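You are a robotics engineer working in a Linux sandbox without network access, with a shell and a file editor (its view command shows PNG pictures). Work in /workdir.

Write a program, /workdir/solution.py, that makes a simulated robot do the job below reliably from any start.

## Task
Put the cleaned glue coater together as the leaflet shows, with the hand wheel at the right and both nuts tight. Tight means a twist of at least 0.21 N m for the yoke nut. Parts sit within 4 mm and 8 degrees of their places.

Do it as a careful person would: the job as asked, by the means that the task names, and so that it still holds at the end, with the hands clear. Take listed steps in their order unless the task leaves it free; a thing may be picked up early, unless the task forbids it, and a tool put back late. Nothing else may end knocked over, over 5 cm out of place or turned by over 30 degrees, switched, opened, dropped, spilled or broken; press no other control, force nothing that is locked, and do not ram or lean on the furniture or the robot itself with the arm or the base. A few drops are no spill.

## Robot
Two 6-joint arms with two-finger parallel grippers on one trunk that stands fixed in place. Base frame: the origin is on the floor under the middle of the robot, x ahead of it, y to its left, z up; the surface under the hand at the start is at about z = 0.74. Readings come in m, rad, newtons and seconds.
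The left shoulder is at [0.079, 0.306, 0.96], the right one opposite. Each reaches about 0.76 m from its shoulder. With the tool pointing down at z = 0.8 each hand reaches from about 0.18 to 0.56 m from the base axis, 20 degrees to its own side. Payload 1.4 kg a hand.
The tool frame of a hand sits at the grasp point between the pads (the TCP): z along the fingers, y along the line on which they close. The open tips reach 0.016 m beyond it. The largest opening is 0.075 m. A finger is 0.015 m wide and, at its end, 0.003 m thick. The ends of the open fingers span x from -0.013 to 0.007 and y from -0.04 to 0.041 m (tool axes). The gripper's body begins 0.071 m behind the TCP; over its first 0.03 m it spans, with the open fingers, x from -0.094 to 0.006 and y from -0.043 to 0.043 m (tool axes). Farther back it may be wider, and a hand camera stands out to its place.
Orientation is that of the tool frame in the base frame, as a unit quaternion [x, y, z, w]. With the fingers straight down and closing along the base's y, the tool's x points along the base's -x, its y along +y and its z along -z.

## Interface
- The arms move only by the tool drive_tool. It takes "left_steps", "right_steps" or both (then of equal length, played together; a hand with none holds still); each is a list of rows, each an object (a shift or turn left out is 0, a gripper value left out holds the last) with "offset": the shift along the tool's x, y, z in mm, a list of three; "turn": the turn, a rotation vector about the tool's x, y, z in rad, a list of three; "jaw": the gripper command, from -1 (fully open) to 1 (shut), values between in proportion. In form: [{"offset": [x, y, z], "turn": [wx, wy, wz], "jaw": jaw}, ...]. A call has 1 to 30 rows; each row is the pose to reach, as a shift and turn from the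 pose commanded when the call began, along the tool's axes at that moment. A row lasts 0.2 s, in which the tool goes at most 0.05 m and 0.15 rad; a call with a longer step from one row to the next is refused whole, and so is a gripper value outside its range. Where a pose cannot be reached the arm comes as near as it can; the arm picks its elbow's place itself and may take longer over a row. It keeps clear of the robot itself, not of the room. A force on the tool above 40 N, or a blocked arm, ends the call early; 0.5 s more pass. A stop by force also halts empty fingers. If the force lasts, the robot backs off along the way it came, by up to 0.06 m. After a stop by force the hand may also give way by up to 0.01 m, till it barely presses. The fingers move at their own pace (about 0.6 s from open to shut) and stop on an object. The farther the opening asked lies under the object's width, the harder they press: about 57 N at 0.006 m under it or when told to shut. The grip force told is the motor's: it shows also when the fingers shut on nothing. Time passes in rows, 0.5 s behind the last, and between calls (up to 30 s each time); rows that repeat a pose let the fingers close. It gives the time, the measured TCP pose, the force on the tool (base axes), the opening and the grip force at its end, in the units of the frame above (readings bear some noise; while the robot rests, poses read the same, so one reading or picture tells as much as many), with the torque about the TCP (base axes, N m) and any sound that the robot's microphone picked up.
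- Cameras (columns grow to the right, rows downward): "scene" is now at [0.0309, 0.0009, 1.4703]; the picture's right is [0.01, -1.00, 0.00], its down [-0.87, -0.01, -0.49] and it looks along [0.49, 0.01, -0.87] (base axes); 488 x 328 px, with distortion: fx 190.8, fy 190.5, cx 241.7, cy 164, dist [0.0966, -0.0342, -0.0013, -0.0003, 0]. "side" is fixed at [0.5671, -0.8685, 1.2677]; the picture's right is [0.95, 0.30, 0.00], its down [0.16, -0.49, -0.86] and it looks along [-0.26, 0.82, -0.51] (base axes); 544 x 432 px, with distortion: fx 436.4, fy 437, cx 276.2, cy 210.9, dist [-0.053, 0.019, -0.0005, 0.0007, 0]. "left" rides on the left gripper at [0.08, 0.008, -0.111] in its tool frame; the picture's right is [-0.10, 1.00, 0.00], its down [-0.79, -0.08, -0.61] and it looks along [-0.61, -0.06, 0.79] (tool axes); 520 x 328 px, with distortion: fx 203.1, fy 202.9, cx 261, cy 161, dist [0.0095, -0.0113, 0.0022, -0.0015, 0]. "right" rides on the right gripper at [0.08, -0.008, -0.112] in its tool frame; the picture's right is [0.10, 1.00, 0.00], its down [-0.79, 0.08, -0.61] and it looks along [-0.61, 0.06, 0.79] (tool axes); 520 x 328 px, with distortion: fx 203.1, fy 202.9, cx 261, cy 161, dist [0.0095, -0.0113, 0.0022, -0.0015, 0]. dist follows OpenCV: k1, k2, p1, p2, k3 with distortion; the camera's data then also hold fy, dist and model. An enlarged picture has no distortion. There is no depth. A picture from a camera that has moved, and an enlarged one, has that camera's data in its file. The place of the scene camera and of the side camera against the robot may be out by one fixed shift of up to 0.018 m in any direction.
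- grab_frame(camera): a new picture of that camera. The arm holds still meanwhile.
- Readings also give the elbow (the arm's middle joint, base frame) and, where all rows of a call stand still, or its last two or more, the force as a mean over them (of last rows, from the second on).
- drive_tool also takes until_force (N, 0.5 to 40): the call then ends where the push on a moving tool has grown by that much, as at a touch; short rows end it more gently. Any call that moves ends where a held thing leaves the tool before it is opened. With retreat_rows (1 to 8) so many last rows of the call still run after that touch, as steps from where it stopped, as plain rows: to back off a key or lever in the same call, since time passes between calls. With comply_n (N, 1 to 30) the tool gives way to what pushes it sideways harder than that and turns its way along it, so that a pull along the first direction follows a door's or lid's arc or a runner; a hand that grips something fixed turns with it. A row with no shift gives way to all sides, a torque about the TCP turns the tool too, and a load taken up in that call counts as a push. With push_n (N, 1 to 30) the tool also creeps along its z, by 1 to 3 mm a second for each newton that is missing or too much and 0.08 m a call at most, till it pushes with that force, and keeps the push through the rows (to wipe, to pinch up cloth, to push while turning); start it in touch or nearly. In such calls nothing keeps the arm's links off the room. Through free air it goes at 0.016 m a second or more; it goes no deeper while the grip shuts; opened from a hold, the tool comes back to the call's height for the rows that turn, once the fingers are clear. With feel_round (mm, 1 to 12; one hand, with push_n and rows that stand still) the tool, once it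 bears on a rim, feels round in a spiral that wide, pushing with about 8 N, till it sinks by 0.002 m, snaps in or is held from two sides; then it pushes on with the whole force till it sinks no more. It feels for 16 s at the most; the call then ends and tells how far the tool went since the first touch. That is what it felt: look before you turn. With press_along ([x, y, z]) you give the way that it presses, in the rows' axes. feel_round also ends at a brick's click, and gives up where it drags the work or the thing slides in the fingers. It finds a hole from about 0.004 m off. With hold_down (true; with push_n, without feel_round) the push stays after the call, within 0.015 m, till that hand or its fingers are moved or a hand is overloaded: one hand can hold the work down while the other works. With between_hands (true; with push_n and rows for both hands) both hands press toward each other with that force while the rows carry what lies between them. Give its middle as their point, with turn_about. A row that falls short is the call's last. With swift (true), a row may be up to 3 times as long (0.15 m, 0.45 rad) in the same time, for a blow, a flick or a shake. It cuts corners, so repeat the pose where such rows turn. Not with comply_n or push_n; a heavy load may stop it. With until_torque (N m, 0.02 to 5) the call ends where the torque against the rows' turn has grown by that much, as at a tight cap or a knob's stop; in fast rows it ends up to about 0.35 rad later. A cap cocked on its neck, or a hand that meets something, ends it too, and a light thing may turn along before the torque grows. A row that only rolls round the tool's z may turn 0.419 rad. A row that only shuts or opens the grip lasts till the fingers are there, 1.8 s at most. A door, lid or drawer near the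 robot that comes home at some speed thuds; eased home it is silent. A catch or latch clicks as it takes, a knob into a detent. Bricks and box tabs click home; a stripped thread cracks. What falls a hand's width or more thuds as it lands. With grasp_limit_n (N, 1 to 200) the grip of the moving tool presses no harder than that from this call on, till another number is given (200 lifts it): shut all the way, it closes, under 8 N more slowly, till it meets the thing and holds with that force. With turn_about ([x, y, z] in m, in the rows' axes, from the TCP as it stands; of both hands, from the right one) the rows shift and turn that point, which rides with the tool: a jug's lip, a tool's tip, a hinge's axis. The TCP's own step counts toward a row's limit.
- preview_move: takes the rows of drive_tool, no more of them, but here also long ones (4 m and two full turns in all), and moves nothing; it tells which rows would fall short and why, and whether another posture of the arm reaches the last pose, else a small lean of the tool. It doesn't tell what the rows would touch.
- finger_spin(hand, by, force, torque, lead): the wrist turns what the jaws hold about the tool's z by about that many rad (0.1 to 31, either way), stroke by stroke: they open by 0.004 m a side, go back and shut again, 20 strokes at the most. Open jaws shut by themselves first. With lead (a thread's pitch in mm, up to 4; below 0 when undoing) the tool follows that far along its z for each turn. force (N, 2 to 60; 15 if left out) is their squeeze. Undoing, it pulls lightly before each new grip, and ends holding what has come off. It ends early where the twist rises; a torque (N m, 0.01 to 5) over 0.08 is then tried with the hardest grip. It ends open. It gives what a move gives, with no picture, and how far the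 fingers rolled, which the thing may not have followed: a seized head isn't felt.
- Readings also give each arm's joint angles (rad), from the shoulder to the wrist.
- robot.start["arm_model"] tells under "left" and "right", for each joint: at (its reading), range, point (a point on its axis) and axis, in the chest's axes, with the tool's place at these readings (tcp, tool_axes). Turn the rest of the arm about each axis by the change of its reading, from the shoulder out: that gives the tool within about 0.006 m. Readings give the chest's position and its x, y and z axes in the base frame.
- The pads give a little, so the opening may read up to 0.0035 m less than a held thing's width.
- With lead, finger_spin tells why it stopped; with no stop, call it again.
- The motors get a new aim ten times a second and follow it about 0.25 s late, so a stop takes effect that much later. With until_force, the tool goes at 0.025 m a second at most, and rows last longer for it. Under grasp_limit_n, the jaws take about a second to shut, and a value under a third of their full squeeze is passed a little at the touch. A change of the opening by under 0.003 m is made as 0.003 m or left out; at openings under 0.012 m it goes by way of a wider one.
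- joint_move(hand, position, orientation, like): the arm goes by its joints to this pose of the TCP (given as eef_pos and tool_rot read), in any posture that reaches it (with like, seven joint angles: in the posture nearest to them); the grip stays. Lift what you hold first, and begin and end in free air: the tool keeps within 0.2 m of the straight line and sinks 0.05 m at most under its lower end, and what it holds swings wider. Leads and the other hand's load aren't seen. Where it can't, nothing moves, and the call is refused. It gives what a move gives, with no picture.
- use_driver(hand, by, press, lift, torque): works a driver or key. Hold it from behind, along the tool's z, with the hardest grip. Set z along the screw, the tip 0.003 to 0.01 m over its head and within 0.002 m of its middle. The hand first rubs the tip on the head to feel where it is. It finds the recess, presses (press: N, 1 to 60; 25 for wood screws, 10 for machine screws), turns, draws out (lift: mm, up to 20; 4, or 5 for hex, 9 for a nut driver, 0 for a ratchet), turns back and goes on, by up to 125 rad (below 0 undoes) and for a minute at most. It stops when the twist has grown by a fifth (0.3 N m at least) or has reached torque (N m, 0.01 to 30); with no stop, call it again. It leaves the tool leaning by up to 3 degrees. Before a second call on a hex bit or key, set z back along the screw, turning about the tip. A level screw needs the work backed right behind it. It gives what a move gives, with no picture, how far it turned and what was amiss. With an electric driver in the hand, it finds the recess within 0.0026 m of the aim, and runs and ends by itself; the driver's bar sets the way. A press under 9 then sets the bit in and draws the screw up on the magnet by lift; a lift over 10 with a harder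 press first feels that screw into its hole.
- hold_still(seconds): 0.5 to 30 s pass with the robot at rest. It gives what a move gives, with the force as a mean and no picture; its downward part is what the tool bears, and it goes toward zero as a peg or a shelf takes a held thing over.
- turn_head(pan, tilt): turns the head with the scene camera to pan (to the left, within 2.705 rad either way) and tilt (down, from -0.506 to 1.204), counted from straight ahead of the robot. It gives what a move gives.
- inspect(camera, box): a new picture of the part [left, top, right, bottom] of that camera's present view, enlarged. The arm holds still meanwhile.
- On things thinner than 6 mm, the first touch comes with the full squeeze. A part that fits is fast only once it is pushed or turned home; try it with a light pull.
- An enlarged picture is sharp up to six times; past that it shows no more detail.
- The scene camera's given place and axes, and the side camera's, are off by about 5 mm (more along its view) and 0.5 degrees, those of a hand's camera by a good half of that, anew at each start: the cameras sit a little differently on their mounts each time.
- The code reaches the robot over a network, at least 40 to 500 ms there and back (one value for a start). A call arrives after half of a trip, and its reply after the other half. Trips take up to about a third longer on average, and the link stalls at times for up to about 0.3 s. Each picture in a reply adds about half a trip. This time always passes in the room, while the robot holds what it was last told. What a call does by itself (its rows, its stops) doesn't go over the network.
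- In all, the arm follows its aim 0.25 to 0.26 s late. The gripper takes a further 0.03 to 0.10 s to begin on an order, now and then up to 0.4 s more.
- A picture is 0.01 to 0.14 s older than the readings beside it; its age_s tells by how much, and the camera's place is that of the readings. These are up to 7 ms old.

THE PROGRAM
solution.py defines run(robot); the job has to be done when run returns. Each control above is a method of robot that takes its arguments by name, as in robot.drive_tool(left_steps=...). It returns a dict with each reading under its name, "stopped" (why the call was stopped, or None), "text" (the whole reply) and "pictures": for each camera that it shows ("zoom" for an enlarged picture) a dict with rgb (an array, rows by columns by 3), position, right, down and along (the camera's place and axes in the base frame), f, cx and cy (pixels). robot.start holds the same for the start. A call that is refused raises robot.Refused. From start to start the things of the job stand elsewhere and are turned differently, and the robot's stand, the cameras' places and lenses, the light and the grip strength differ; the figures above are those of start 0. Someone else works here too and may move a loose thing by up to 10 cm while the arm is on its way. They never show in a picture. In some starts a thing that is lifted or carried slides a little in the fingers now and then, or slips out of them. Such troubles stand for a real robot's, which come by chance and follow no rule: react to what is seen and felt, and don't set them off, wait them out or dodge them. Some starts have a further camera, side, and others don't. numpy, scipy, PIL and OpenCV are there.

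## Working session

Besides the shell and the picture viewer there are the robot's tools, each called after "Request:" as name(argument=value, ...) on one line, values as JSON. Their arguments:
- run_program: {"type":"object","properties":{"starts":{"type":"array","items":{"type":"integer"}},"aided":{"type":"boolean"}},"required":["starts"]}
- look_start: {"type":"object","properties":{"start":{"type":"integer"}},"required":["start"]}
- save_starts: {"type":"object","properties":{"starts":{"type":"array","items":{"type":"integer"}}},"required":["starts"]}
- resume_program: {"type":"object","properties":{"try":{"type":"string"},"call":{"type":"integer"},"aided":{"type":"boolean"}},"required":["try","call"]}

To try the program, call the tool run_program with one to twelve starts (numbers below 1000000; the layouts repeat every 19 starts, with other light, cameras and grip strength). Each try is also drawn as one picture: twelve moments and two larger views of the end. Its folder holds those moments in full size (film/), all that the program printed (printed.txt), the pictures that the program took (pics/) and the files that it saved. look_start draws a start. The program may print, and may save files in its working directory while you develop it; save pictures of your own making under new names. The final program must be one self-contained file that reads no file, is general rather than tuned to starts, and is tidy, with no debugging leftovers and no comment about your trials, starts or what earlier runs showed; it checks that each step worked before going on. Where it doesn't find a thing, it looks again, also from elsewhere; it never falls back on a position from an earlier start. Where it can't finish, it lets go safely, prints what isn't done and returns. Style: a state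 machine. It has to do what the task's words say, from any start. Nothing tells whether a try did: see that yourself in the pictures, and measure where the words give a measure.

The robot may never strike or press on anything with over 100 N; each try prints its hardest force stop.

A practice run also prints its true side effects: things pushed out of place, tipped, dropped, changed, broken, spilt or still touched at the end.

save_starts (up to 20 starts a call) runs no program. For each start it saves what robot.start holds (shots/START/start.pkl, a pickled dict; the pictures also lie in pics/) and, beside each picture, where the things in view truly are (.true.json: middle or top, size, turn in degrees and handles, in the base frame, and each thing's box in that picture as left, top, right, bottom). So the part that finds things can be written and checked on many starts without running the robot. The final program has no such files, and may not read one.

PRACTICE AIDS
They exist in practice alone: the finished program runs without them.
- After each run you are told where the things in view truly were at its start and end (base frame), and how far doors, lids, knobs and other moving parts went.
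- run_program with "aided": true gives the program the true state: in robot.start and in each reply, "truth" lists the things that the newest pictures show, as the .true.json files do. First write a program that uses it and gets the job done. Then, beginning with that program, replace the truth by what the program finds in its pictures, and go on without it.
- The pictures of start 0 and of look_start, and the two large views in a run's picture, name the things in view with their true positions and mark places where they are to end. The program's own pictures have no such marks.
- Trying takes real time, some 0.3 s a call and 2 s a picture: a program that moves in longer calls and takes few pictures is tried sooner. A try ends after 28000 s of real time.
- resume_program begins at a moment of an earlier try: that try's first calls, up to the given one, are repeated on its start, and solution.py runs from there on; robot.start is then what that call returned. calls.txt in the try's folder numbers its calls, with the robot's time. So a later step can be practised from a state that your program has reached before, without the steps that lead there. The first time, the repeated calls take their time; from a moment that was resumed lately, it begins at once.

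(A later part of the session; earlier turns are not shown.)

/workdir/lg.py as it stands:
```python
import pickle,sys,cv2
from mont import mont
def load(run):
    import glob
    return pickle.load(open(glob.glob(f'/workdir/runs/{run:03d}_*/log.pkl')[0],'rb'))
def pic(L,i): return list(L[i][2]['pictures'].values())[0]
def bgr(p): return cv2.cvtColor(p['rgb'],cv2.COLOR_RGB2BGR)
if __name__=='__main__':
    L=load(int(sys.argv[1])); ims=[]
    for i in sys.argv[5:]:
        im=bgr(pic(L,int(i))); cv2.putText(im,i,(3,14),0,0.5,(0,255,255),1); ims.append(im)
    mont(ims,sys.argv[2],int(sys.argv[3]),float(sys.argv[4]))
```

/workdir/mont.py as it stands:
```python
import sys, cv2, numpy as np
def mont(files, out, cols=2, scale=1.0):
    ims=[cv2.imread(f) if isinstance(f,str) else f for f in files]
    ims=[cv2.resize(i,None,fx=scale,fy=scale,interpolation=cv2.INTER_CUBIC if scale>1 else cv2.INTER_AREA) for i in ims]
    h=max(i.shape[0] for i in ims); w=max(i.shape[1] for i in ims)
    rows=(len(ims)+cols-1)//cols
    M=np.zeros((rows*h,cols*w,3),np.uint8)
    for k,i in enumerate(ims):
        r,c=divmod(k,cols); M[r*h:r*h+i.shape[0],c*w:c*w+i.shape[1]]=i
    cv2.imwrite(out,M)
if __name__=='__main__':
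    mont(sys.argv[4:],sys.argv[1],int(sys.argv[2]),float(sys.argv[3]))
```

View /workdir/v/a.png

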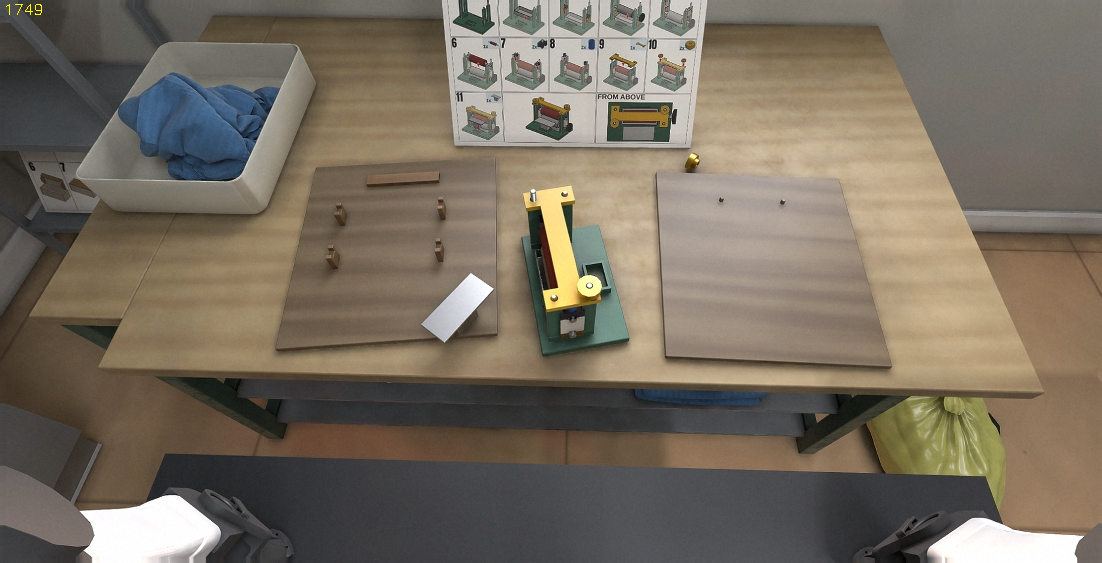

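```bash
cd /workdir && wc -l src/*.py && ls && cat dev.py && cat src/x_dev.py
```

```text
   278 src/a_geom.py
   305 src/b_parts.py
   245 src/c_see.py
   292 src/d_reach.py
   352 src/e_plan.py
   307 src/f_arm.py
   318 src/g_measure.py
   280 src/h_survey.py
   212 src/i_fit.py
   381 src/j_job.py
   104 src/x_dev.py
  3074 total
att.sh
bench
body_d.pkl
built.py
cal6.pkl
cal6b.pkl
calib.py
calib2.py
calib3.py
calib4.py
conv.py
det.py
detall.sh
dev.py
drift.py
ed.py
ex
fit_finger.py
fit_finger2.py
fit_frame.py
fit_parts.py
fol.py
frame_fit.pkl
grip_view.py
idt.pkl
idt.py
jl.py
kin.py
lagstat.py
layall.sh
layouts.py
lg.py
meas.py
mkb.py
mont.py
notes.sh
pans.py
pics
pk.py
refit.py
res.py
rollfit.py
runs
shapes_p.py
shots
solution.py
src
src_025
start0
summ.py
tru.py
twin.py
twin2.py
v
view.py
import glob,sys,pickle,json
_src=''.join(open(f).read() for f in sorted(glob.glob('/workdir/src/[a-z]_*.py')))
open('/workdir/built.py','w').write(_src)
exec(compile(_src,'/workdir/built.py','exec'),globals())
from mont import mont
from lg import load,pic
def draw(view,items,scale=2,screens=(),col=(0,255,255),im=None,crop=None):
    if im is None: im=cv2.resize(cv2.cvtColor(view.rgb,cv2.COLOR_RGB2BGR),None,fx=scale,fy=scale,interpolation=cv2.INTER_CUBIC)
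    allp=[]
    for k,(shape,T) in enumerate(items):
        e=Edges(view,shape,T,list(screens)+[(s,p,-0.15e-3) for j,(s,p) in enumerate(items) if j!=k],most=None)
        for p in e.pixels: cv2.circle(im,tuple(int(round(v*8)) for v in ((p+0.5)*scale-0.5)),6,col,-1,cv2.LINE_AA,3)
        allp+=list(e.pixels)
    if crop and allp:
        a=np.array(allp)*scale; lo=np.maximum(a.min(0)-crop,0).astype(int); hi=(a.max(0)+crop).astype(int)
        im=im[lo[1]:hi[1],lo[0]:hi[0]]
    return im
def tpose(t): return pose(t['centre'],rot(EZ*t['yaw']*DEG))
if __name__=='__main__': open('/workdir/solution.py','w').write(_src.replace('RESUME=None','RESUME=%r'%('/workdir/runs/%s/ck_%s.pkl'%tuple(sys.argv[1:3]) if len(sys.argv)>2 else None)))


import re, pickle, sys, time, traceback
np.set_printoptions(precision=3, suppress=True, linewidth=200)
KINDS={'coater frame':FRAME,'glue trough':TROUGH,'feed table':FEED,'steel roller':STEEL,'rubber roller':RUBBER,'yoke':YOKE,'lower bearing':LOWER,'middle bearing':MIDDLE,'upper bearing':UPPER,'spring sleeve':SLEEVE,'yoke nut':NUT}
def mm(s): return np.r_[s[:3]*1000,s[3:]/DEG].round(1)
LOG={'n':0,'f':None,'truth':{}, 'trace':[]}
def note(*a):
    if LOG['f'] is None: return
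    print(LOG['n'],*[round(float(x),2) if isinstance(x,(float,np.floating)) else x for x in a],file=LOG['f'],flush=True)
class Spy:
    def __init__(s,r): s.r=r; s.start=r.start; s.Refused=r.Refused
    def __getattr__(s,name):
        def call(**kw):
            r=getattr(s.r,name)(**kw); LOG['n']+=1
            if 'truth' in r and r.get('pictures'): LOG['last']=r['truth']
            LOG['trace'].append((name,kw,{k:v for k,v in r.items() if k!='pictures'}))
            if r.get('stopped'): note('STOPPED',r['stopped'])
            for l in r['text'].split('\n'):
                if not re.match(r'(stops so far|clock|left.|right.|chest|head pan|taken|truth|stopped)|.*f, cx and cy',l) or 'out of reach' in l: note('TEXT',l[:200])
            return r
        return call
LOG['fits']=[]; LOG['follow']=[]; LOG['jpg']={}
_fit=fit
def fit(views,bodies,T,known=None,reach=3*MM,screens=(),anchor=None,most=500):
    r=_fit(views,bodies,T,known,reach,screens,anchor,most)
    if LOG['f'] is not None:
        names={id(k.shape):n for n,k in KINDS.items()}
        for v in views:
            if not hasattr(v,'key'):
                v.key=len(LOG['jpg']); LOG['jpg'][v.key]=(LOG['n'],cv2.imencode('.jpg',v.rgb,[cv2.IMWRITE_JPEG_QUALITY,96])[1],v.f,v.centre,v.T)
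        sc={id(FINGER_SCREENS[1]):'f1',id(FINGER_SCREENS[-1]):'f-1',id(PALM_SCREEN):'palm',**names}
        for v in views: LOG['jpg'][v.key]=LOG['jpg'][v.key][:4]+(v.T,[(sc.get(id(s)),p,w) for s,p,w in v.screens])
        LOG['fits'].append((LOG['n'],[v.key for v in views],[(names.get(id(s)),p) for s,p in bodies],T,r.T,r.share,r.score,[(sc.get(id(s)),p,w) for s,p,w in screens],known))
    return r
_follow=Arm.follow
def follow(self,path,push=None):
    q0=self.q.copy(); lag=self.lag.copy(); n=LOG['n']
    _follow(self,path,push); free=push is None
    LOG['follow'].append((n,self.hand,q0,np.array(path),self.aim,self.q.copy(),lag,self.held.kind.name if self.held else None,self._yielding(self.q,NO_PUSH),free,push))
Arm.follow=follow
def dump(): pickle.dump({k:LOG[k] for k in('trace','fits','follow','jpg')},open('trace.pkl','wb'))
def tp(t):
    k=KINDS[t['name']]; T=pose(t['centre'],rot(EZ*t['yaw']*DEG)); c=(k.shape.low+k.shape.high)/2
    return k,T@pose(-c+(1.5e-3*EZ+0*c if 0 else 0)) if k is not FRAME else T@pose((0,0.0178,-0.074))
_map=map_bench
def map_bench(view,frame):
    if LOG['f'] not in (None,sys.stdout): pickle.dump((view.rgb,view.f,view.centre,view.T,LOG.get('last')),open('pano.pkl','wb'))
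    return _map(view,frame)
def truth_note(job):
    robot=job.head.robot; robot.grab_frame(camera='side' if 'side' in robot.start['pictures'] else 'scene'); fr=[t for t in LOG['last'] if t['name']=='coater frame']
    F=tp(fr[0])[1] if fr else job.bench.frame.T
    for t in LOG['last']:
        if job.thing and KINDS.get(t['name']) is job.thing.kind:
            p=apply(inv(F),np.array(t['centre']))
            if t['name']=='coater frame': note('   TRUE',F[:3,3],t['yaw'],t['tilt'],'believed',job.bench.frame.place,yaw_of(job.bench.frame.T)/DEG)
            elif LOG.get('state') is State.RAKE: note('   TRUE',t['name'],t['centre'],t['tilt'])
            elif abs(p[0])<0.13 and abs(p[1])<0.1: note('   TRUE',t['name'],(p*1000).round(0),(t['yaw']-yaw_of(F)/DEG+180)%360-180,t['tilt'])
class Pk(pickle.Pickler):
    def persistent_id(s,o):
        if isinstance(o,Kind): return [n for n,k in KINDS.items() if k is o][0]
        if isinstance(o,Spy): return 'robot'
        if isinstance(o,View): return None
    def reducer_override(s,o):
        if type(o).__module__==Job.__module__ and not isinstance(o,(type,Kind,enum.Enum)) and hasattr(o,'__dict__') and not callable(o):
            d={k:v for k,v in o.__dict__.items() if k not in('scores','checked','grips','cloud','_tones','rgb')}
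            return (__import__('types').SimpleNamespace,(),{**d,'_cls':type(o).__name__})
        return NotImplemented
def revive(o,seen):
    if id(o) in seen: return seen[id(o)]
    if type(o).__name__=='SimpleNamespace':
        n=seen[id(o)]=object.__new__(globals()[o._cls])
        for k,v in o.__dict__.items():
            if k!='_cls': setattr(n,k,revive(v,seen))
        return n
    if isinstance(o,list):
        n=seen[id(o)]=[]; n+=[revive(v,seen) for v in o]; return n
    return o
def thaw(path,robot):
    class Un(pickle.Unpickler):
        def persistent_load(s,p): return robot if p=='robot' else KINDS[p]
    job,state,n=Un(open(path,'rb')).load()
    job=revive(job,{})
    for a,b in zip(sum(job.steps,[]),sum(leaflet_steps(),[])):
        a.__dict__.update({k:v for k,v in b.__dict__.items() if k not in('thing','tries')})
    job.bench.mats=[m[0] if isinstance(m,tuple) else m for m in job.bench.mats]
    for l in job.linkages: l.__dict__.setdefault('drift',np.eye(4))
    for k,v in Job.DEFAULTS.items(): job.__dict__.setdefault(k,v)
    return job,State[state],n
def checkpoint(job,state):
    if LOG.get('state') in(State.CHECK,State.PULL,State.RAKE) and 'last' in LOG: truth_note(job)
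    LOG['state']=state; note('STATE',state.name)
    Pk(open(f'ck_{LOG["n"]}.pkl','wb')).dump((job,state.name,LOG['n']))
Job.DEFAULTS={}
RESUME=None
def run(robot):
    LOG['f']=open('notes.txt','w'); robot=Spy(robot)
    try:
        if RESUME:
            job,state,LOG['n']=thaw(RESUME,robot)
        else: job,state=Job(robot),State.SURVEY
        job.run(state)
    except Exception: note(traceback.format_exc()); print('crash')
    dump()
```

```bash
cd /workdir && cat src/j_job.py
```

```text
# ---------------------------------------------------------------- the job

class State(enum.Enum):
    (SURVEY, CALIBRATE, MAKE_ROOM, PULL, CHOOSE, INSPECT, RAKE, TAKE, SET_DOWN, FIT, CHECK, SCREW,
     RECOVER, SEARCH, FINISH, END) = range(16)


class Job:
    """The state machine.  Each state is a method that returns the next state."""

    PATIENCE = 14

    def __init__(self, robot):
        self.head = Head(robot)
        self.arms = [Arm(robot, hand) for hand in HANDS]
        self.arms[0].other, self.arms[1].other = self.arms[::-1]
        self.linkages = [arm.linkage for arm in self.arms]
        self.steps = leaflet_steps()
        self.bench = self.thing = self.seat = self.leg = self.berth = None
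        self.calibrated = self.in_doubt = False
        self.detours = self.pulls = 0
        self.slack_nuts = []

    def run(self, state=State.SURVEY):
        while state is not State.END:
            checkpoint(self, state)
            try:
                state = getattr(self, state.name.lower())()
            except Trouble as trouble:
                print(f"{state.name.lower()}: {trouble}")
                note("TROUBLE", trouble)
                self.detours += 1
                if isinstance(trouble, Lost) and trouble.thing:
                    self.bench.give_up(trouble.thing)
                elif state in (State.FIT, State.TAKE) and not isinstance(trouble, Slipped):
                    self.leg.shun(self.bench, self.thing.kind)
                if state is State.FINISH:
                    state = State.END
                else:
                    state = State.RECOVER if self.detours < self.PATIENCE + 4 else State.FINISH
        self.report()

    @property
    def arm(self):
        return self.arms[self.leg.arm]

    def free_arm(self, index):
        """An arm, once the other one is out of its way."""
        self.arms[1 - index].park(self.bench)
        return self.arms[index]

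    def nearer_arm(self, place):
        return self.free_arm(int(np.argmin([norm(place - linkage.shoulder) for linkage in self.linkages])))

    def open_seats(self):
        """The free seats of the leaflet's next step."""
        return next((free for free in ([s for s in step if not s.thing] for step in self.steps) if free), [])

    def survey(self):
        """Finds the frame, the mats, the parts and what else stands in the way."""
        for arm in self.arms:
            arm.rise()
        self.bench = self.head.survey()
        return State.CALIBRATE

    def calibrate(self):
        """Lets each arm learn its errors against the frame."""
        bench = self.bench
        for arm in self.arms:
            calibrate(arm, bench)
            arm.park(bench)
        if follow_frame(self.head.look(extent(FRAME.shape, bench.frame.T)), bench):
            raise Trouble("the frame has moved")
        self.calibrated, self.berth = True, berth(bench)
        return State.MAKE_ROOM

    def make_room(self):
        """Takes loose parts out of the way on which the frame slides into the arms' reach."""
        bench = self.bench
        if norm(self.berth[:3, 3] - bench.frame.place) > 20 * MM and self.pulls < 3:
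            bench.reserved = swept(bench.frame.T, self.berth)
            way = cKDTree(bench.reserved[:, :2])
            blocking = [t for t in bench.loose() if way.query(t.cloud[:, :2])[0].min() < 18 * MM]
            if self.clear_away(blocking):
                return State.TAKE
            if all(way.query(t.cloud[:, :2])[0].min() > 5 * MM for t in blocking):
                return State.PULL
        self.berth, bench.reserved = None, bench.reserved[:0]
        return State.CHOOSE

    def clear_away(self, things):
        """Plans to take one of these things to a free spot; tells whether there is a way."""
        for thing in things:
            legs = plan_aside(self.bench, self.linkages, thing)
            if legs:
                self.thing, self.leg = thing, legs[0]
                return True
        return False

    def pull(self):
        """Slides the frame, which is too heavy to lift, toward the robot."""
        bench, self.thing = self.bench, self.bench.frame
        self.pulls += 1
        self.leg = plan_pull(bench, self.linkages, self.berth)
        note("PULL", bench.frame.place, self.berth[:3, 3], self.leg and (HANDS[self.leg.arm], self.leg.width, inv(bench.frame.T)[:3] @ self.leg.take[:, 3]))
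        if not self.leg or not self.grasp():
            return State.MAKE_ROOM
        arm = self.arm
        start, force = arm.tool, 6.0
        goal = shifted(start, (self.berth[:3, 3] - bench.frame.place) * (1, 1, 0))
        for _ in range(30):
            here = np.r_[arm.tool[:2, 3], start[2, 3]]
            left = goal[:3, 3] - here
            if norm(left) < 4 * MM or force > 27:
                break
            step = unit(left) * min(norm(left), 15 * MM)
            arm.press((pose(here + step, start[:3, :3]), force * unit(left) + 10 * EZ), pace=4 * MM)
            force += 150 * (here + step - arm.tool[:3, 3]) @ unit(left)
            note("  pull", force, mm(step_between(goal, arm.tool)))
        arm.relax()
        arm.relax()
        self.let_go(arm, self.leg.opening)
        find_frame(arm, bench)
        return State.MAKE_ROOM

    def choose(self):
        """Picks the leaflet's next part and the way to its seat."""
        bench, seats = self.bench, self.open_seats()
        if self.detours > self.PATIENCE or not (seats or self.slack_nuts):
            return State.FINISH
        if self.in_doubt:
            return State.SEARCH
        if self.berth is not None:
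            return State.MAKE_ROOM
        if self.slack_nuts:
            return State.SCREW
        loose = bench.loose(seats[0].kind)
        if not loose:
            raise Lost(f"no {seats[0].kind.name} is in sight")
        for thing, seat in itertools.product(loose, seats):
            if not thing.inspected and norm(thing.place - apply(bench.frame.T, seat.at[:3, 3])) < 12 * MM:
                self.thing, self.seat = thing, seat
                return State.CHECK
        plans = [(*plan(bench, self.linkages, thing, seats), thing) for thing in loose]
        legs, worth, self.thing = max(plans, key=lambda p: p[1] + 2 * (p[2] is self.thing))
        doubtful = self.thing.T[2, 2] < 0.8 and self.thing.kind in (LOWER, UPPER, NUT)
        if legs and (self.thing.inspected or not doubtful):
            self.leg = legs[0]
            note("PLAN", self.thing.kind.name, len(legs), HANDS[self.leg.arm], self.leg.width * 1000, worth, np.degrees(np.arccos(-self.leg.take[2, 2])), np.degrees(np.arccos(-self.leg.leave[2, 2])))
            return State.TAKE
        if not self.thing.inspected:
            return State.INSPECT
        self.detours += 1
        place = self.thing.place
        if min(norm(place - linkage.shoulder) for linkage in self.linkages) > 0.62:
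            return State.RAKE
        if self.clear_away([t for t in bench.loose() if 0 < norm(t.place - place) < 0.07 + t.kind.shape.radius]):
            return State.TAKE
        raise Trouble(f"no way is found to bring the {self.thing.kind.name} to its place")

    def inspect(self):
        """Looks at a loose part from close by and from two sides."""
        bench, thing = self.bench, self.thing
        arm, views = self.nearer_arm(thing.place), []
        for _ in tour(arm, bench, thing, 4):
            views.append(arm.look(extent(thing.kind.shape, thing.T), 30 * MM))
            if len(views) == 2:
                break
        found = recognise(views, bench, thing, 30 * MM)
        if found.share < 0.42:
            raise Lost(f"the {thing.kind.name} is not where it was", thing)
        thing.T, thing.inspected = found.T, True
        return State.CHOOSE

    def rake(self):
        """Drags a part that lies out of the fingers' reach nearer, with a fingertip on its top."""
        bench, thing = self.bench, self.thing
        way = plan_rake(bench, self.linkages, thing)
        if not way:
            raise Trouble(f"the {thing.kind.name} is out of reach")
        arm, touch, drag = self.free_arm(way[0]), way[1], way[2]
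        note("RAKE", drag / MM, np.degrees(np.arccos(-touch[2, 2])), arm.linkage.joints(touch))
        arm.opening = 0.0
        arm.travel(bench, shifted(touch, 20 * MM * EZ + 20 * MM * unit(drag)))
        found = recognise([arm.look(extent(thing.kind.shape, thing.T), 15 * MM)], bench, thing, 12 * MM)
        miss = found.T[:3, 3] - thing.place
        if found.share < 0.4 or norm(miss) > 15 * MM:
            raise Lost(f"the {thing.kind.name} is not where it was", thing)
        touch = shifted(touch, miss)
        arm.move(shifted(touch, 14 * MM * EZ), shifted(touch, 5 * MM * EZ), pace=4 * MM)
        arm.settle(shifted(touch, 5 * MM * EZ))
        note("  over", mm(step_between(touch, arm.tool)))
        arm.press((touch, -3 * EZ), pace=2 * MM)
        note("  touch", mm(step_between(touch, arm.tool)))
        arm.press((shifted(touch, drag), 2 * unit(drag) - 3 * EZ), pace=3 * MM)
        note("  dragged", mm(step_between(touch, arm.tool)))
        arm.press((shifted(arm.tool, 25 * MM * EZ), NO_PUSH))
        thing.T = shifted(found.T, drag / 2)
        return State.INSPECT

    def grasp(self):
        """Looks at the thing from close by and shuts the fingers on it, unless it lies otherwise than planned."""
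        bench, thing, leg = self.bench, self.thing, self.leg
        arm, hold = self.free_arm(leg.arm), inv(thing.T) @ leg.take
        arm.opening = leg.opening
        arm.travel(bench, backed(leg.take, STAND_OFF))
        found = measure_loose(arm, bench, thing)
        miss = step_between(thing.T, found)
        thing.T = found
        if norm(miss[:3]) > 8 * MM or norm(miss[3:]) > 8 * DEG:
            self.detours += 0.5
            return False
        goal = thing.T @ hold
        arm.move(backed(goal, 35 * MM), backed(goal, 20 * MM), goal, pace=6 * MM)
        arm.settle(goal)
        note("  settled", mm(step_between(goal, arm.tool)))
        arm.grip = inv(arm.tool) @ thing.T
        arm.grip[1, 3] = inv(hold)[1, 3]
        arm.set_jaws(0.0)
        note("  gap", arm.gap / MM, leg.width / MM)
        arm.held, arm.held_gap = thing, arm.gap
        if abs(arm.gap - leg.width + 1 * MM) > 3.5 * MM:
            self.let_go(arm, leg.opening)
            raise Trouble(f"the {thing.kind.name} does not sit right in the fingers")
        return True

    def let_go(self, arm, opening):
        if arm.held is self.bench.frame:
            self.bench.move_frame(level(arm.load))
        else:
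            arm.held.T, arm.held.inspected = arm.load, False
        arm.held = None
        arm.relax()
        arm.set_jaws(opening)
        if arm.gap < opening - 1.5 * MM:
            arm.set_jaws(arm.gap - 3 * MM)
        arm.withdraw()

    def take(self):
        """Picks the part up and measures it in the fingers."""
        if not self.grasp():
            return State.CHOOSE
        arm = self.arm
        arm.move(shifted(arm.tool, self.leg.start.lift * EZ))
        view = arm.look(extent(self.thing.kind.shape, arm.load), 6 * MM)
        if not measure_grip(arm, self.bench, view, 2 * MM) and arm.gap < 3 * MM:
            raise Trouble(f"the {self.thing.kind.name} is not in the fingers")
        return State.FIT if isinstance(self.leg.goal, SeatStation) else State.SET_DOWN

    def put(self, arm, rest, tool):
        """Sets the held part down in a pose that the tool was to reach."""
        thing = arm.held
        goal = thing.kind.nearest(rest, tool @ arm.grip)
        if thing.kind.axis is not None:
            goal[:3, :3] = swing(tool[:3, :3] @ arm.grip[:3, :3] @ thing.kind.axis,
                                 goal[:3, :3] @ thing.kind.axis) @ tool[:3, :3] @ arm.grip[:3, :3]
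        arm.travel(self.bench, shifted(goal, LIFT * EZ) @ inv(arm.grip))
        measure_grip(arm, self.bench, arm.look(extent(thing.kind.shape, arm.load), 8 * MM), 1.5 * MM)
        arm.press((shifted(goal, -3 * MM * EZ) @ inv(arm.grip), NO_PUSH), pace=5 * MM)
        note("set down", mm(step_between(goal, arm.load)))
        self.let_go(arm, self.leg.opening)
        thing.T = shifted(goal, (thing.place - goal[:3, 3]) * (1, 1, 0))

    def set_down(self):
        self.put(self.arm, self.leg.goal.T, self.leg.leave)
        self.detours += 1
        return State.CHOOSE

    def fit(self):
        """Brings the held part into its seat and lets go of it."""
        fitting = Fitting(self.arm, self.bench, self.leg)
        fitting.enter()
        fitting.lower()
        self.let_go(self.arm, self.leg.width + fitting.seat.spare)
        self.seat = fitting.seat
        return State.CHECK

    def check(self):
        """Looks whether the part that was let go sits in its seat."""
        bench, thing, seat = self.bench, self.thing, self.seat
        seat.tries += 1
        busy = [arm for arm in self.arms if not arm.parked]
        T = find_in_seat(busy[0] if busy else self.free_arm(seat.tries % 2), bench, thing, seat)
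        if T is None:
            raise Lost(f"the {thing.kind.name} does not show in its seat", thing if seat.tries % 2 == 0 else None)
        if seat.off(inv(bench.frame.T) @ T) >= 1:
            note("NOT SEATED")
            thing.T, thing.inspected = T, True
            self.detours += 1
            return State.CHOOSE
        thing.seat, seat.thing, self.detours = seat, thing, 0
        thing.T = shifted(thing.T, (T[:3, 3] - thing.place) * (0.6, 0.6, 1 if thing.kind is NUT else 0.6))
        if thing.kind is NUT:
            self.slack_nuts = [seat] + [t.seat for t in bench.things if t.kind is NUT and t.seat and t is not thing]
        return State.CHOOSE

    def screw(self):
        """Tightens a nut; the first one is tried again after the second."""
        seat = self.slack_nuts[0]
        strokes = plan_strokes(self.bench, self.linkages, seat)
        if not strokes:
            raise Trouble("no arm can turn the nut")
        arm, tools = strokes[int(self.detours) % len(strokes)]
        note("STROKES", arm, len(tools), np.degrees(np.arccos(-tools[0, 2, 2])))
        Screwing(self.free_arm(arm), self.bench, seat, tools).tighten()
        self.detours = 0
        self.slack_nuts.pop(0)
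        return State.CHOOSE

    def recover(self):
        """Empties the hands and takes them clear of the work."""
        if not self.calibrated:
            return State.SURVEY
        self.in_doubt = True
        for arm in self.arms:
            if not arm.parked:
                self.empty(arm)
        return State.CHOOSE

    def empty(self, arm):
        """Sets down what a hand still holds, and draws the hand back."""
        bench, thing = self.bench, arm.held
        arm.relax()
        if thing is bench.frame:
            return self.let_go(arm, self.leg.opening)
        if thing and arm.gap < 3 * MM:
            view = arm.look(extent(thing.kind.shape, arm.load), 8 * MM)
            if self.leg.width > 6 * MM or not measure_grip(arm, bench, view, 2 * MM):
                bench.things.remove(thing)
                thing = arm.held = None
        if not thing:
            if arm.opening < arm.gap - 3 * MM:
                arm.set_jaws(min(arm.gap + 12 * MM, WIDEST))
            return arm.withdraw(35 * MM)
        lift = bench.frame.place[2] + STUD_TOP * MM + 10 * MM if bench.in_frame(arm.load) else TABLE_Z + LIFT
        arm.press((shifted(arm.tool, max(lift - thing.kind.lowest(arm.load), 0) * EZ), NO_PUSH), pace=5 * MM)
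        measure_grip(arm, bench, arm.look(extent(thing.kind.shape, arm.load), 10 * MM), 3 * MM)
        rest = plan_release(bench, arm.linkage, thing, arm.grip, self.leg.opening, self.leg.start.T)
        if not rest:
            raise Trouble(f"there is no place to set the {thing.kind.name} down")
        self.put(arm, *rest)

    def search(self):
        """Looks over the bench anew with the head and, for a part that it does not see, with the hands."""
        bench = self.bench
        for arm in self.arms:
            arm.park(bench)
        view = self.head.look(WORK_AREA.corners)
        if follow_frame(view, bench) and len(bench.assembly()) == 1:
            self.berth, self.pulls = berth(bench), 0
        review(view, bench)
        self.in_doubt, seats = False, self.open_seats()
        around = apply(bench.frame.T, np.array([(0, 0.1, 0), (0, -0.1, 0), (0.13, 0, 0), (-0.13, 0, 0)]))
        for place in [*around, *(apply(T, (x, 0, 0)) for T in bench.mats for x in (-0.1, 0.12))]:
            if not seats or bench.loose(seats[0].kind):
                break
            arm, probe = self.nearer_arm(place), Thing(SLEEVE, pose(place + 0.02 * EZ))
            for _ in tour(arm, bench, probe, 1):
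                Scan(arm.look(place[None], 0.12), bench).add_missing()
        return State.CHOOSE

    def finish(self):
        """Leaves both hands empty and clear of the work."""
        for arm in self.arms if self.bench else ():
            if arm.held:
                below = self.bench.height_of(arm.held.kind, arm.load) if arm.held is not self.bench.frame else 0
                for _ in range(int(below / (5 * MM)) + 2):
                    height = arm.tool[2, 3]
                    arm.press((shifted(arm.tool, -5 * MM * EZ), NO_PUSH))
                    if height - arm.tool[2, 3] < 1.5 * MM:
                        break
                self.let_go(arm, self.leg.opening)
            arm.park(self.bench)
        return State.END

    def report(self):
        missing = [seat.kind.name for step in self.steps for seat in step if not seat.thing]
        missing += ["tightening a nut"] * len(self.slack_nuts)
        print("Not done: " + ", ".join(missing) if missing else "The glue coater is together and both nuts are tight.")
```

```bash
cd /workdir && cat src/h_survey.py
```

```text
# ---------------------------------------------------------------- the head camera

WORK_AREA = Shape([box(200, 800, -620, 700, 740, 760)], spacing=500)


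def panorama(robot, camera, points, zoom):
    """One picture of these points, put together from enlarged ones."""
    pixels = camera.project(points)[0]
    low, high = (np.clip(p, 0, camera.size) for p in (pixels.min(0) - 4, pixels.max(0) + 4))
    tile = np.round(camera.size / zoom)
    counts = np.ceil((high - low) / (tile - 3)).astype(int)
    start = np.clip((low + high - counts * (tile - 3)) / 2, 0, None)
    views = []
    for k in itertools.product(*map(range, counts)):
        corner = np.minimum(start + np.array(k) * (tile - 3), camera.size - tile)
        reply = robot.inspect(camera="scene", box=[int(v) for v in np.r_[corner, corner + tile]])
        views.append(View(reply["pictures"]["zoom"]))
    f = camera.f * zoom
    low = np.min([-v.centre / v.f * f for v in views], 0)
    high = np.max([(v.size - v.centre) / v.f * f for v in views], 0)
    size = tuple((high - low).astype(int))
    total, weight = np.zeros((*size[::-1], 3), np.float32), np.zeros(size[::-1], np.float32)
    for view in views:
        warp = np.c_[np.eye(2) * f / view.f, -low - view.centre * f / view.f]
        inner = np.pad(np.ones(view.size[::-1] - 4, np.float32), 2)
        share = cv2.warpAffine(cv2.distanceTransform(inner.astype(np.uint8), cv2.DIST_C, 3), warp, size)
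        total += cv2.warpAffine(view.rgb, warp, size, borderMode=cv2.BORDER_REPLICATE) * share[..., None]
        weight += share
    rgb = (total / np.maximum(weight, 1e-6)[..., None]).astype(np.uint8)
    rgb = cv2.inpaint(rgb, (weight == 0).astype(np.uint8), 1, cv2.INPAINT_TELEA)
    return View({"rgb": rgb, "f": f, "cx": -low[0], "cy": -low[1]}, views[0].T)


def from_above(view):
    """The level of the mats in a view, as a far camera straight above would see it."""
    level, size = TABLE_Z + MAT_HEIGHT, np.array([720, 400])
    top = View({"rgb": np.zeros((*size[::-1], 3), np.uint8), "f": 5000, "cx": size[0] / 2, "cy": size[1] / 2},
               pose((0.52, 0.03, level + 10), np.c_[-EY, -EX, -EZ]))
    grid = np.stack(np.meshgrid(*map(np.arange, size)), -1)
    pixels = view.project(top.on_level(grid, level))[0].astype(np.float32)
    top.rgb = cv2.remap(cv2.GaussianBlur(view.rgb, (0, 0), 0.8), pixels, None, cv2.INTER_LINEAR,
                        borderMode=cv2.BORDER_REPLICATE)
    return top


def silhouette(view, shape, T):
    """Which pixels of a view a placed shape covers."""
    mask = np.zeros(view.size[::-1], np.uint8)
    for piece in shape.pieces:
        pixels, depth = view.project(apply(T, piece))
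        if depth.min() > 0.01:
            cv2.fillConvexPoly(mask, cv2.convexHull(np.round(pixels).astype(np.int32)), 1)
    return mask


def disc(radius):
    return cv2.getStructuringElement(cv2.MORPH_ELLIPSE, (2 * int(radius) + 1,) * 2)


def greenish(colours):
    return (colours[..., 1] < -0.3) & (colours[..., 2] > 0.9 * colours[..., 1])


def level(T, z=TABLE_Z):
    """The upright pose at a height that is nearest to a pose."""
    return pose(np.r_[T[:2, 3], z], rot(EZ * yaw_of(T)))


def spot_frame(view, bodies):
    """The best fit of the frame, with the parts in it, to one of the largest green things in the work area."""
    area = silhouette(view, WORK_AREA, ALONE) > 0
    colours = view.tones() - np.median(view.tones()[area], 0)
    count, _, stats, middles = cv2.connectedComponentsWithStats(
        cv2.morphologyEx((area & greenish(colours)).astype(np.uint8), cv2.MORPH_OPEN, disc(2)))
    known = prior(0.015, (0.01, 0.01, 0.1))
    for blob in np.argsort(-stats[1:, cv2.CC_STAT_AREA])[:3] + 1:
        middle = pose(view.on_level(middles[blob], TABLE_Z + 0.025) - 0.025 * EZ)
        guesses = [middle @ spin @ pose(0.018 * EY) for spin in turns(EZ, 60)]
        matches = slid(view, FRAME.shape, guesses, 0.06, (), 3 * MM)[0]
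        found = max((fit([view], bodies, T, known, 9 * MM) for T, _ in matches[:6]), key=lambda f: f.score)
        note("spot frame", found.share, found.T[:3, 3], yaw_of(found.T) / DEG)
        if found.share > 0.48:
            return found.T
    return None


def spot_mats(view, frame):
    """The poses of the mats on either side of the frame."""
    top, mats = from_above(view), []
    for side in SIDES:
        guesses = [pose((0.48, 0.05 + 0.3 * side, TABLE_Z), rot(EZ * a * DEG)) for a in np.arange(-24, 24.1, 1.5)]
        T = max((top.outlines(2).best(top, MAT, T, 0.2, most=220) for T in guesses), key=lambda s: s[0])[1]
        found = fit([view], [(MAT, ALONE)], level(T), prior((0.01, 0.01, 0.002), (0.004, 0.004, 0.03)), 10 * MM,
                    [(FRAME.shape, frame, 0)])
        note("mat", found.share, found.T[:3, 3], yaw_of(found.T) / DEG)
        if found.share > 0.15:
            mats.append(level(found.T))
    return mats


class Scan:
    """A view of the bench, its colours against those of the mats, and where it shows more than wood."""

    SURE = 0.85

    def __init__(self, view, bench):
        self.view, self.bench = view, bench
        self.scale = view.f / norm(view.eye - view.on_level(view.centre, TABLE_Z))
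        blank = np.zeros(view.size[::-1], np.uint8)
        free = sum((silhouette(view, shape, T) for shape, T, _ in view.screens), blank) == 0
        on_mat = np.minimum(sum((silhouette(view, MAT, T) for T in bench.mats), blank), 1)
        regions = [free & (self.grown(mask, 6 * MM) > 0) for mask in (on_mat, 1 - on_mat)]
        beside = regions[1] & (self.grown(on_mat, 20 * MM) > 0)
        tones = view.tones()
        woods = usual = [np.median(tones[m if m.sum() > 500 else free], 0) for m in (regions[0], beside)]
        for _ in range(4):
            apart = [np.where(region, self.contrast(tones - wood), 9) for region, wood in zip(regions, woods)]
            weights = [(a < 1.5).astype(np.float32) for a in apart]
            woods = [(self.spread(tones * w[..., None]) + 0.03 * wood) / (self.spread(w)[..., None] + 0.03)
                     for w, wood in zip(weights, usual)]
        self.colours, on_frame = tones - usual[0], silhouette(view, FRAME.shape, bench.frame.T)
        self.odd = np.clip(1.25 * (np.minimum(*apart) - 1), 0, 1) * free
        self.odd *= 1 - self.grown(on_frame, 3 * MM) * self.grown(greenish(self.colours).astype(np.uint8), 2 * MM)
        self.unknown = (free & (silhouette(view, WORK_AREA, ALONE) > 0)).astype(np.uint8)
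        slopes = sum(cv2.Sobel(tones, cv2.CV_32F, *way) ** 2 for way in ((1, 0), (0, 1))).sum(2)
        self.crisp = slopes / (slopes + 0.3)
        self.covered, self.tried = 1 - free.astype(np.uint8), []
        for thing in bench.things[1:]:
            self.explain(thing)
        self.on_frame = self.grown(on_frame, 2.5 * MM)
        bulk = (self.odd > 0.3) * (1 - (on_mat | self.on_frame | self.covered))
        bulk = cv2.morphologyEx(bulk, cv2.MORPH_CLOSE, disc(4))
        core = 1 - self.grown(1 - bulk, 42 * MM)
        self.bulk = self.grown(core, 42 * MM) | self.grown(core, 60 * MM) * bulk
        self.unknown *= 1 - self.grown(self.bulk, 3 * MM)

    @staticmethod
    def contrast(d):
        return np.hypot(np.hypot(d[..., 1] / 0.065, d[..., 2] / 0.085), np.maximum(d[..., 0] / 0.3, -d[..., 0] / 0.6))

    def grown(self, mask, by):
        """A mask, widened by about so many m."""
        return (cv2.distanceTransform(1 - mask, cv2.DIST_L2, 5) <= by * self.scale).astype(np.uint8)

    def spread(self, picture, by=35 * MM):
        """A picture, blurred over about so many m."""
        small = cv2.resize(picture, None, fx=0.25, fy=0.25, interpolation=cv2.INTER_AREA)
        return cv2.resize(cv2.GaussianBlur(small, (0, 0), by * self.scale / 4), picture.shape[1::-1])

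    def explain(self, thing):
        cover = silhouette(self.view, thing.kind.shape, thing.T)
        self.covered |= cover
        self.unknown *= 1 - self.grown(cover, 2.5 * MM)

    def table_edge(self):
        """The line (normal and offset) along which the wood ends toward the robot."""
        y, best = np.arange(-0.35, 0.45, 0.01), []
        near = np.mean([T[0, 3] for T in self.bench.mats or [self.bench.frame.T]]) + MAT.low[0]
        for angle, x in itertools.product(np.arange(-25, 25.1, 1) * DEG, near + np.arange(-0.13, 0.02, 0.004)):
            line = np.c_[x - y * np.tan(angle), y, np.full(len(y), TABLE_Z)]
            pixels = self.view.project(line + np.array([-24, -16, -8, 4, 12, 20])[:, None, None] * MM * EX)[0]
            cols, rows = np.moveaxis(np.clip(pixels, 0, self.view.size - 1).astype(int), -1, 0)
            odd = self.odd[rows, cols].mean(1)
            best.append((odd[:3].sum() - odd[3:].sum(), np.cos(angle), np.sin(angle), -(x + 0.014) * np.cos(angle)))
        return np.array(max(best)[1:])

    def walls(self):
        """Points on upright walls that rise from the foot of every large thing that is no part."""
        rows, cols = np.nonzero(self.bulk[:-1, ::4] > (self.bulk | self.covered | self.on_frame)[1:, ::4])
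        feet = self.view.on_level(np.c_[4 * cols, rows], TABLE_Z)
        feet = feet[(self.bench.inside(feet) > 0.2) & (feet[:, 0] < 0.9) & (np.abs(feet[:, 1]) < 0.9)]
        return (feet + np.arange(0, 0.3, 0.008)[:, None, None] * EZ).reshape(-1, 3)

    def candidates(self, kind, count):
        """The things of a kind that show best where nothing known stands, with their merit."""
        view, bench = self.view, self.bench
        colour, spread = np.reshape(kind.colour, (2, 3)).astype(np.float32)
        like = (0.2 + 0.8 * self.odd) / (1 + (((self.colours - colour) / spread) ** 2).sum(2) / 8) ** 2
        like *= 1 - 0.5 * self.on_frame
        size = np.sort(kind.shape.high - kind.shape.low)[1]
        heat = self.spread(like * self.unknown, 0.3 * size) * self.spread(self.crisp * self.unknown, 0.4 * size) ** 0.7
        screens, found = [(t.kind.shape, t.T, 0.8 * MM) for t in bench.things], []
        while len(found) < count + 3 and sum(merit > self.SURE for merit, _ in found) < count and heat.max() > 0.01:
            row, col = np.unravel_index(heat.argmax(), heat.shape)
            cv2.circle(heat, (int(col), int(row)), int(0.6 * size * self.scale) + 1, 0, -1)
            place = view.on_level((col, row), TABLE_Z + MAT_HEIGHT + 0.5 * size)
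            if bench.inside(place) < 0 or any(k is kind and norm(p - place) < 0.5 * size for k, p in self.tried):
                continue
            self.tried.append((kind, place))
            best = identify(view, bench, kind, place, max(0.8 * kind.shape.radius, 0.014),
                            [s for s in screens if norm(s[1][:3, 3] - place) < 0.25])
            cover = silhouette(view, kind.shape, best.T)
            if cover.any() and all(norm(t.place - best.T[:3, 3]) > 0.6 * size for _, t in found):
                around = self.grown(cover, 0.15 * size + 2 * MM)
                spill = (self.odd * self.unknown)[around > self.grown(cover, 2 * MM)].mean()
                likeness = like[cover > 0].mean()
                missed = sum(t.kind is kind and norm(t.place - best.T[:3, 3]) < size for t in bench.misses)
                merit = best.share + min(0.5 * likeness, 1.8 * likeness - 0.26) - 0.5 * spill - 0.15 * missed
                found.append((merit, Thing(kind, best.T)))
                note("  candidate", kind.name, merit, best.share, likeness, spill, best.T[:3, 3])
                heat *= 1 - around
        return found

    def add_missing(self):
        """Puts on the bench every part that is missing from it and shows in this view."""
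        bench = self.bench
        for kinds in (LARGE_PARTS, SMALL_PARTS):
            found = []
            for least in (self.SURE, 0.72, 0.55):
                found += [f for kind in kinds if bench.lacks(kind) for f in self.candidates(kind, bench.lacks(kind))]
                for merit, thing in sorted(found, key=lambda f: -f[0]):
                    if merit > least and bench.lacks(thing.kind):
                        if self.covered[silhouette(self.view, thing.kind.shape, thing.T) > 0].mean() < 0.45:
                            bench.things.append(thing)
                            self.explain(thing)
                            note("found", thing.kind.name, merit, thing.place)


class Head:
    """The camera on the head; fix is the motion that makes up for the error of its stated place."""

    GAZES = ((0.03, 1.0), (0.25, 1.15), (-0.2, 0.85))

    def __init__(self, robot):
        self.robot, self.camera, self.fix = robot, None, np.eye(4)

    def look(self, points):
        view = panorama(self.robot, self.camera, points, 5)
        view.carry(self.fix)
        return view

    def survey(self):
        """All that the head sees of the bench."""
        for pan, tilt in self.GAZES:
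            self.robot.turn_head(pan=pan, tilt=tilt)
            self.camera, self.fix = View(self.robot.grab_frame(camera="scene")["pictures"]["scene"]), np.eye(4)
            view = self.look(WORK_AREA.corners)
            T = spot_frame(view, [(FRAME.shape, ALONE)])
            if T is not None:
                self.fix = level(T) @ inv(T)
                view.carry(self.fix)
                return map_bench(view, level(T))
        raise Trouble("the frame is not found")


def map_bench(view, frame):
    bench = Bench(Thing(FRAME, frame))
    bench.mats = spot_mats(view, frame)
    scan = Scan(view, bench)
    bench.front = scan.table_edge()
    scan.add_missing()
    bench.fixtures = np.vstack([scan.walls()] + [apply(T, PEGS) for T in bench.mats if T[1, 3] < frame[1, 3]]
                               + [apply(t.T, STANDS[t.kind]) for t in bench.things if t.kind in STANDS])
    return bench


def follow_frame(view, bench):
    """Takes over where the frame shows in a view of the head; tells whether it has moved."""
    T, bodies = bench.frame.T, bench.assembly()
    found = fit([view], bodies, T, prior((0.01, 0.01, 0.001), (0.004, 0.004, 0.05)), 15 * MM)
    note("follow frame", found.share, mm(step_between(T, found.T)))
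    seen = found.T if found.share > 0.48 else spot_frame(view, bodies)
    if seen is None or norm((seen - T)[:2, 3]) < 6 * MM and angle_between(level(seen), T) < 2 * DEG:
        return False
    bench.move_frame(level(seen))
    return True


def review(view, bench):
    """Forgets the loose parts that do not show where they were, and looks for all that are missing."""
    for thing in bench.loose():
        shape = thing.kind.shape
        screens = [(t.kind.shape, t.T, 0.8 * MM) for t in bench.things if t is not thing]
        found = fit([view], [(shape, ALONE)], thing.T, prior(2 * MM, 2 * DEG), 5 * MM, screens)
        if found.share < 0.42 and found.expected > 0.3 * Edges(view, shape, thing.T).weight.sum():
            note("forget", thing.kind.name, found.share, thing.place)
            bench.things.remove(thing)
    Scan(view, bench).add_missing()
```

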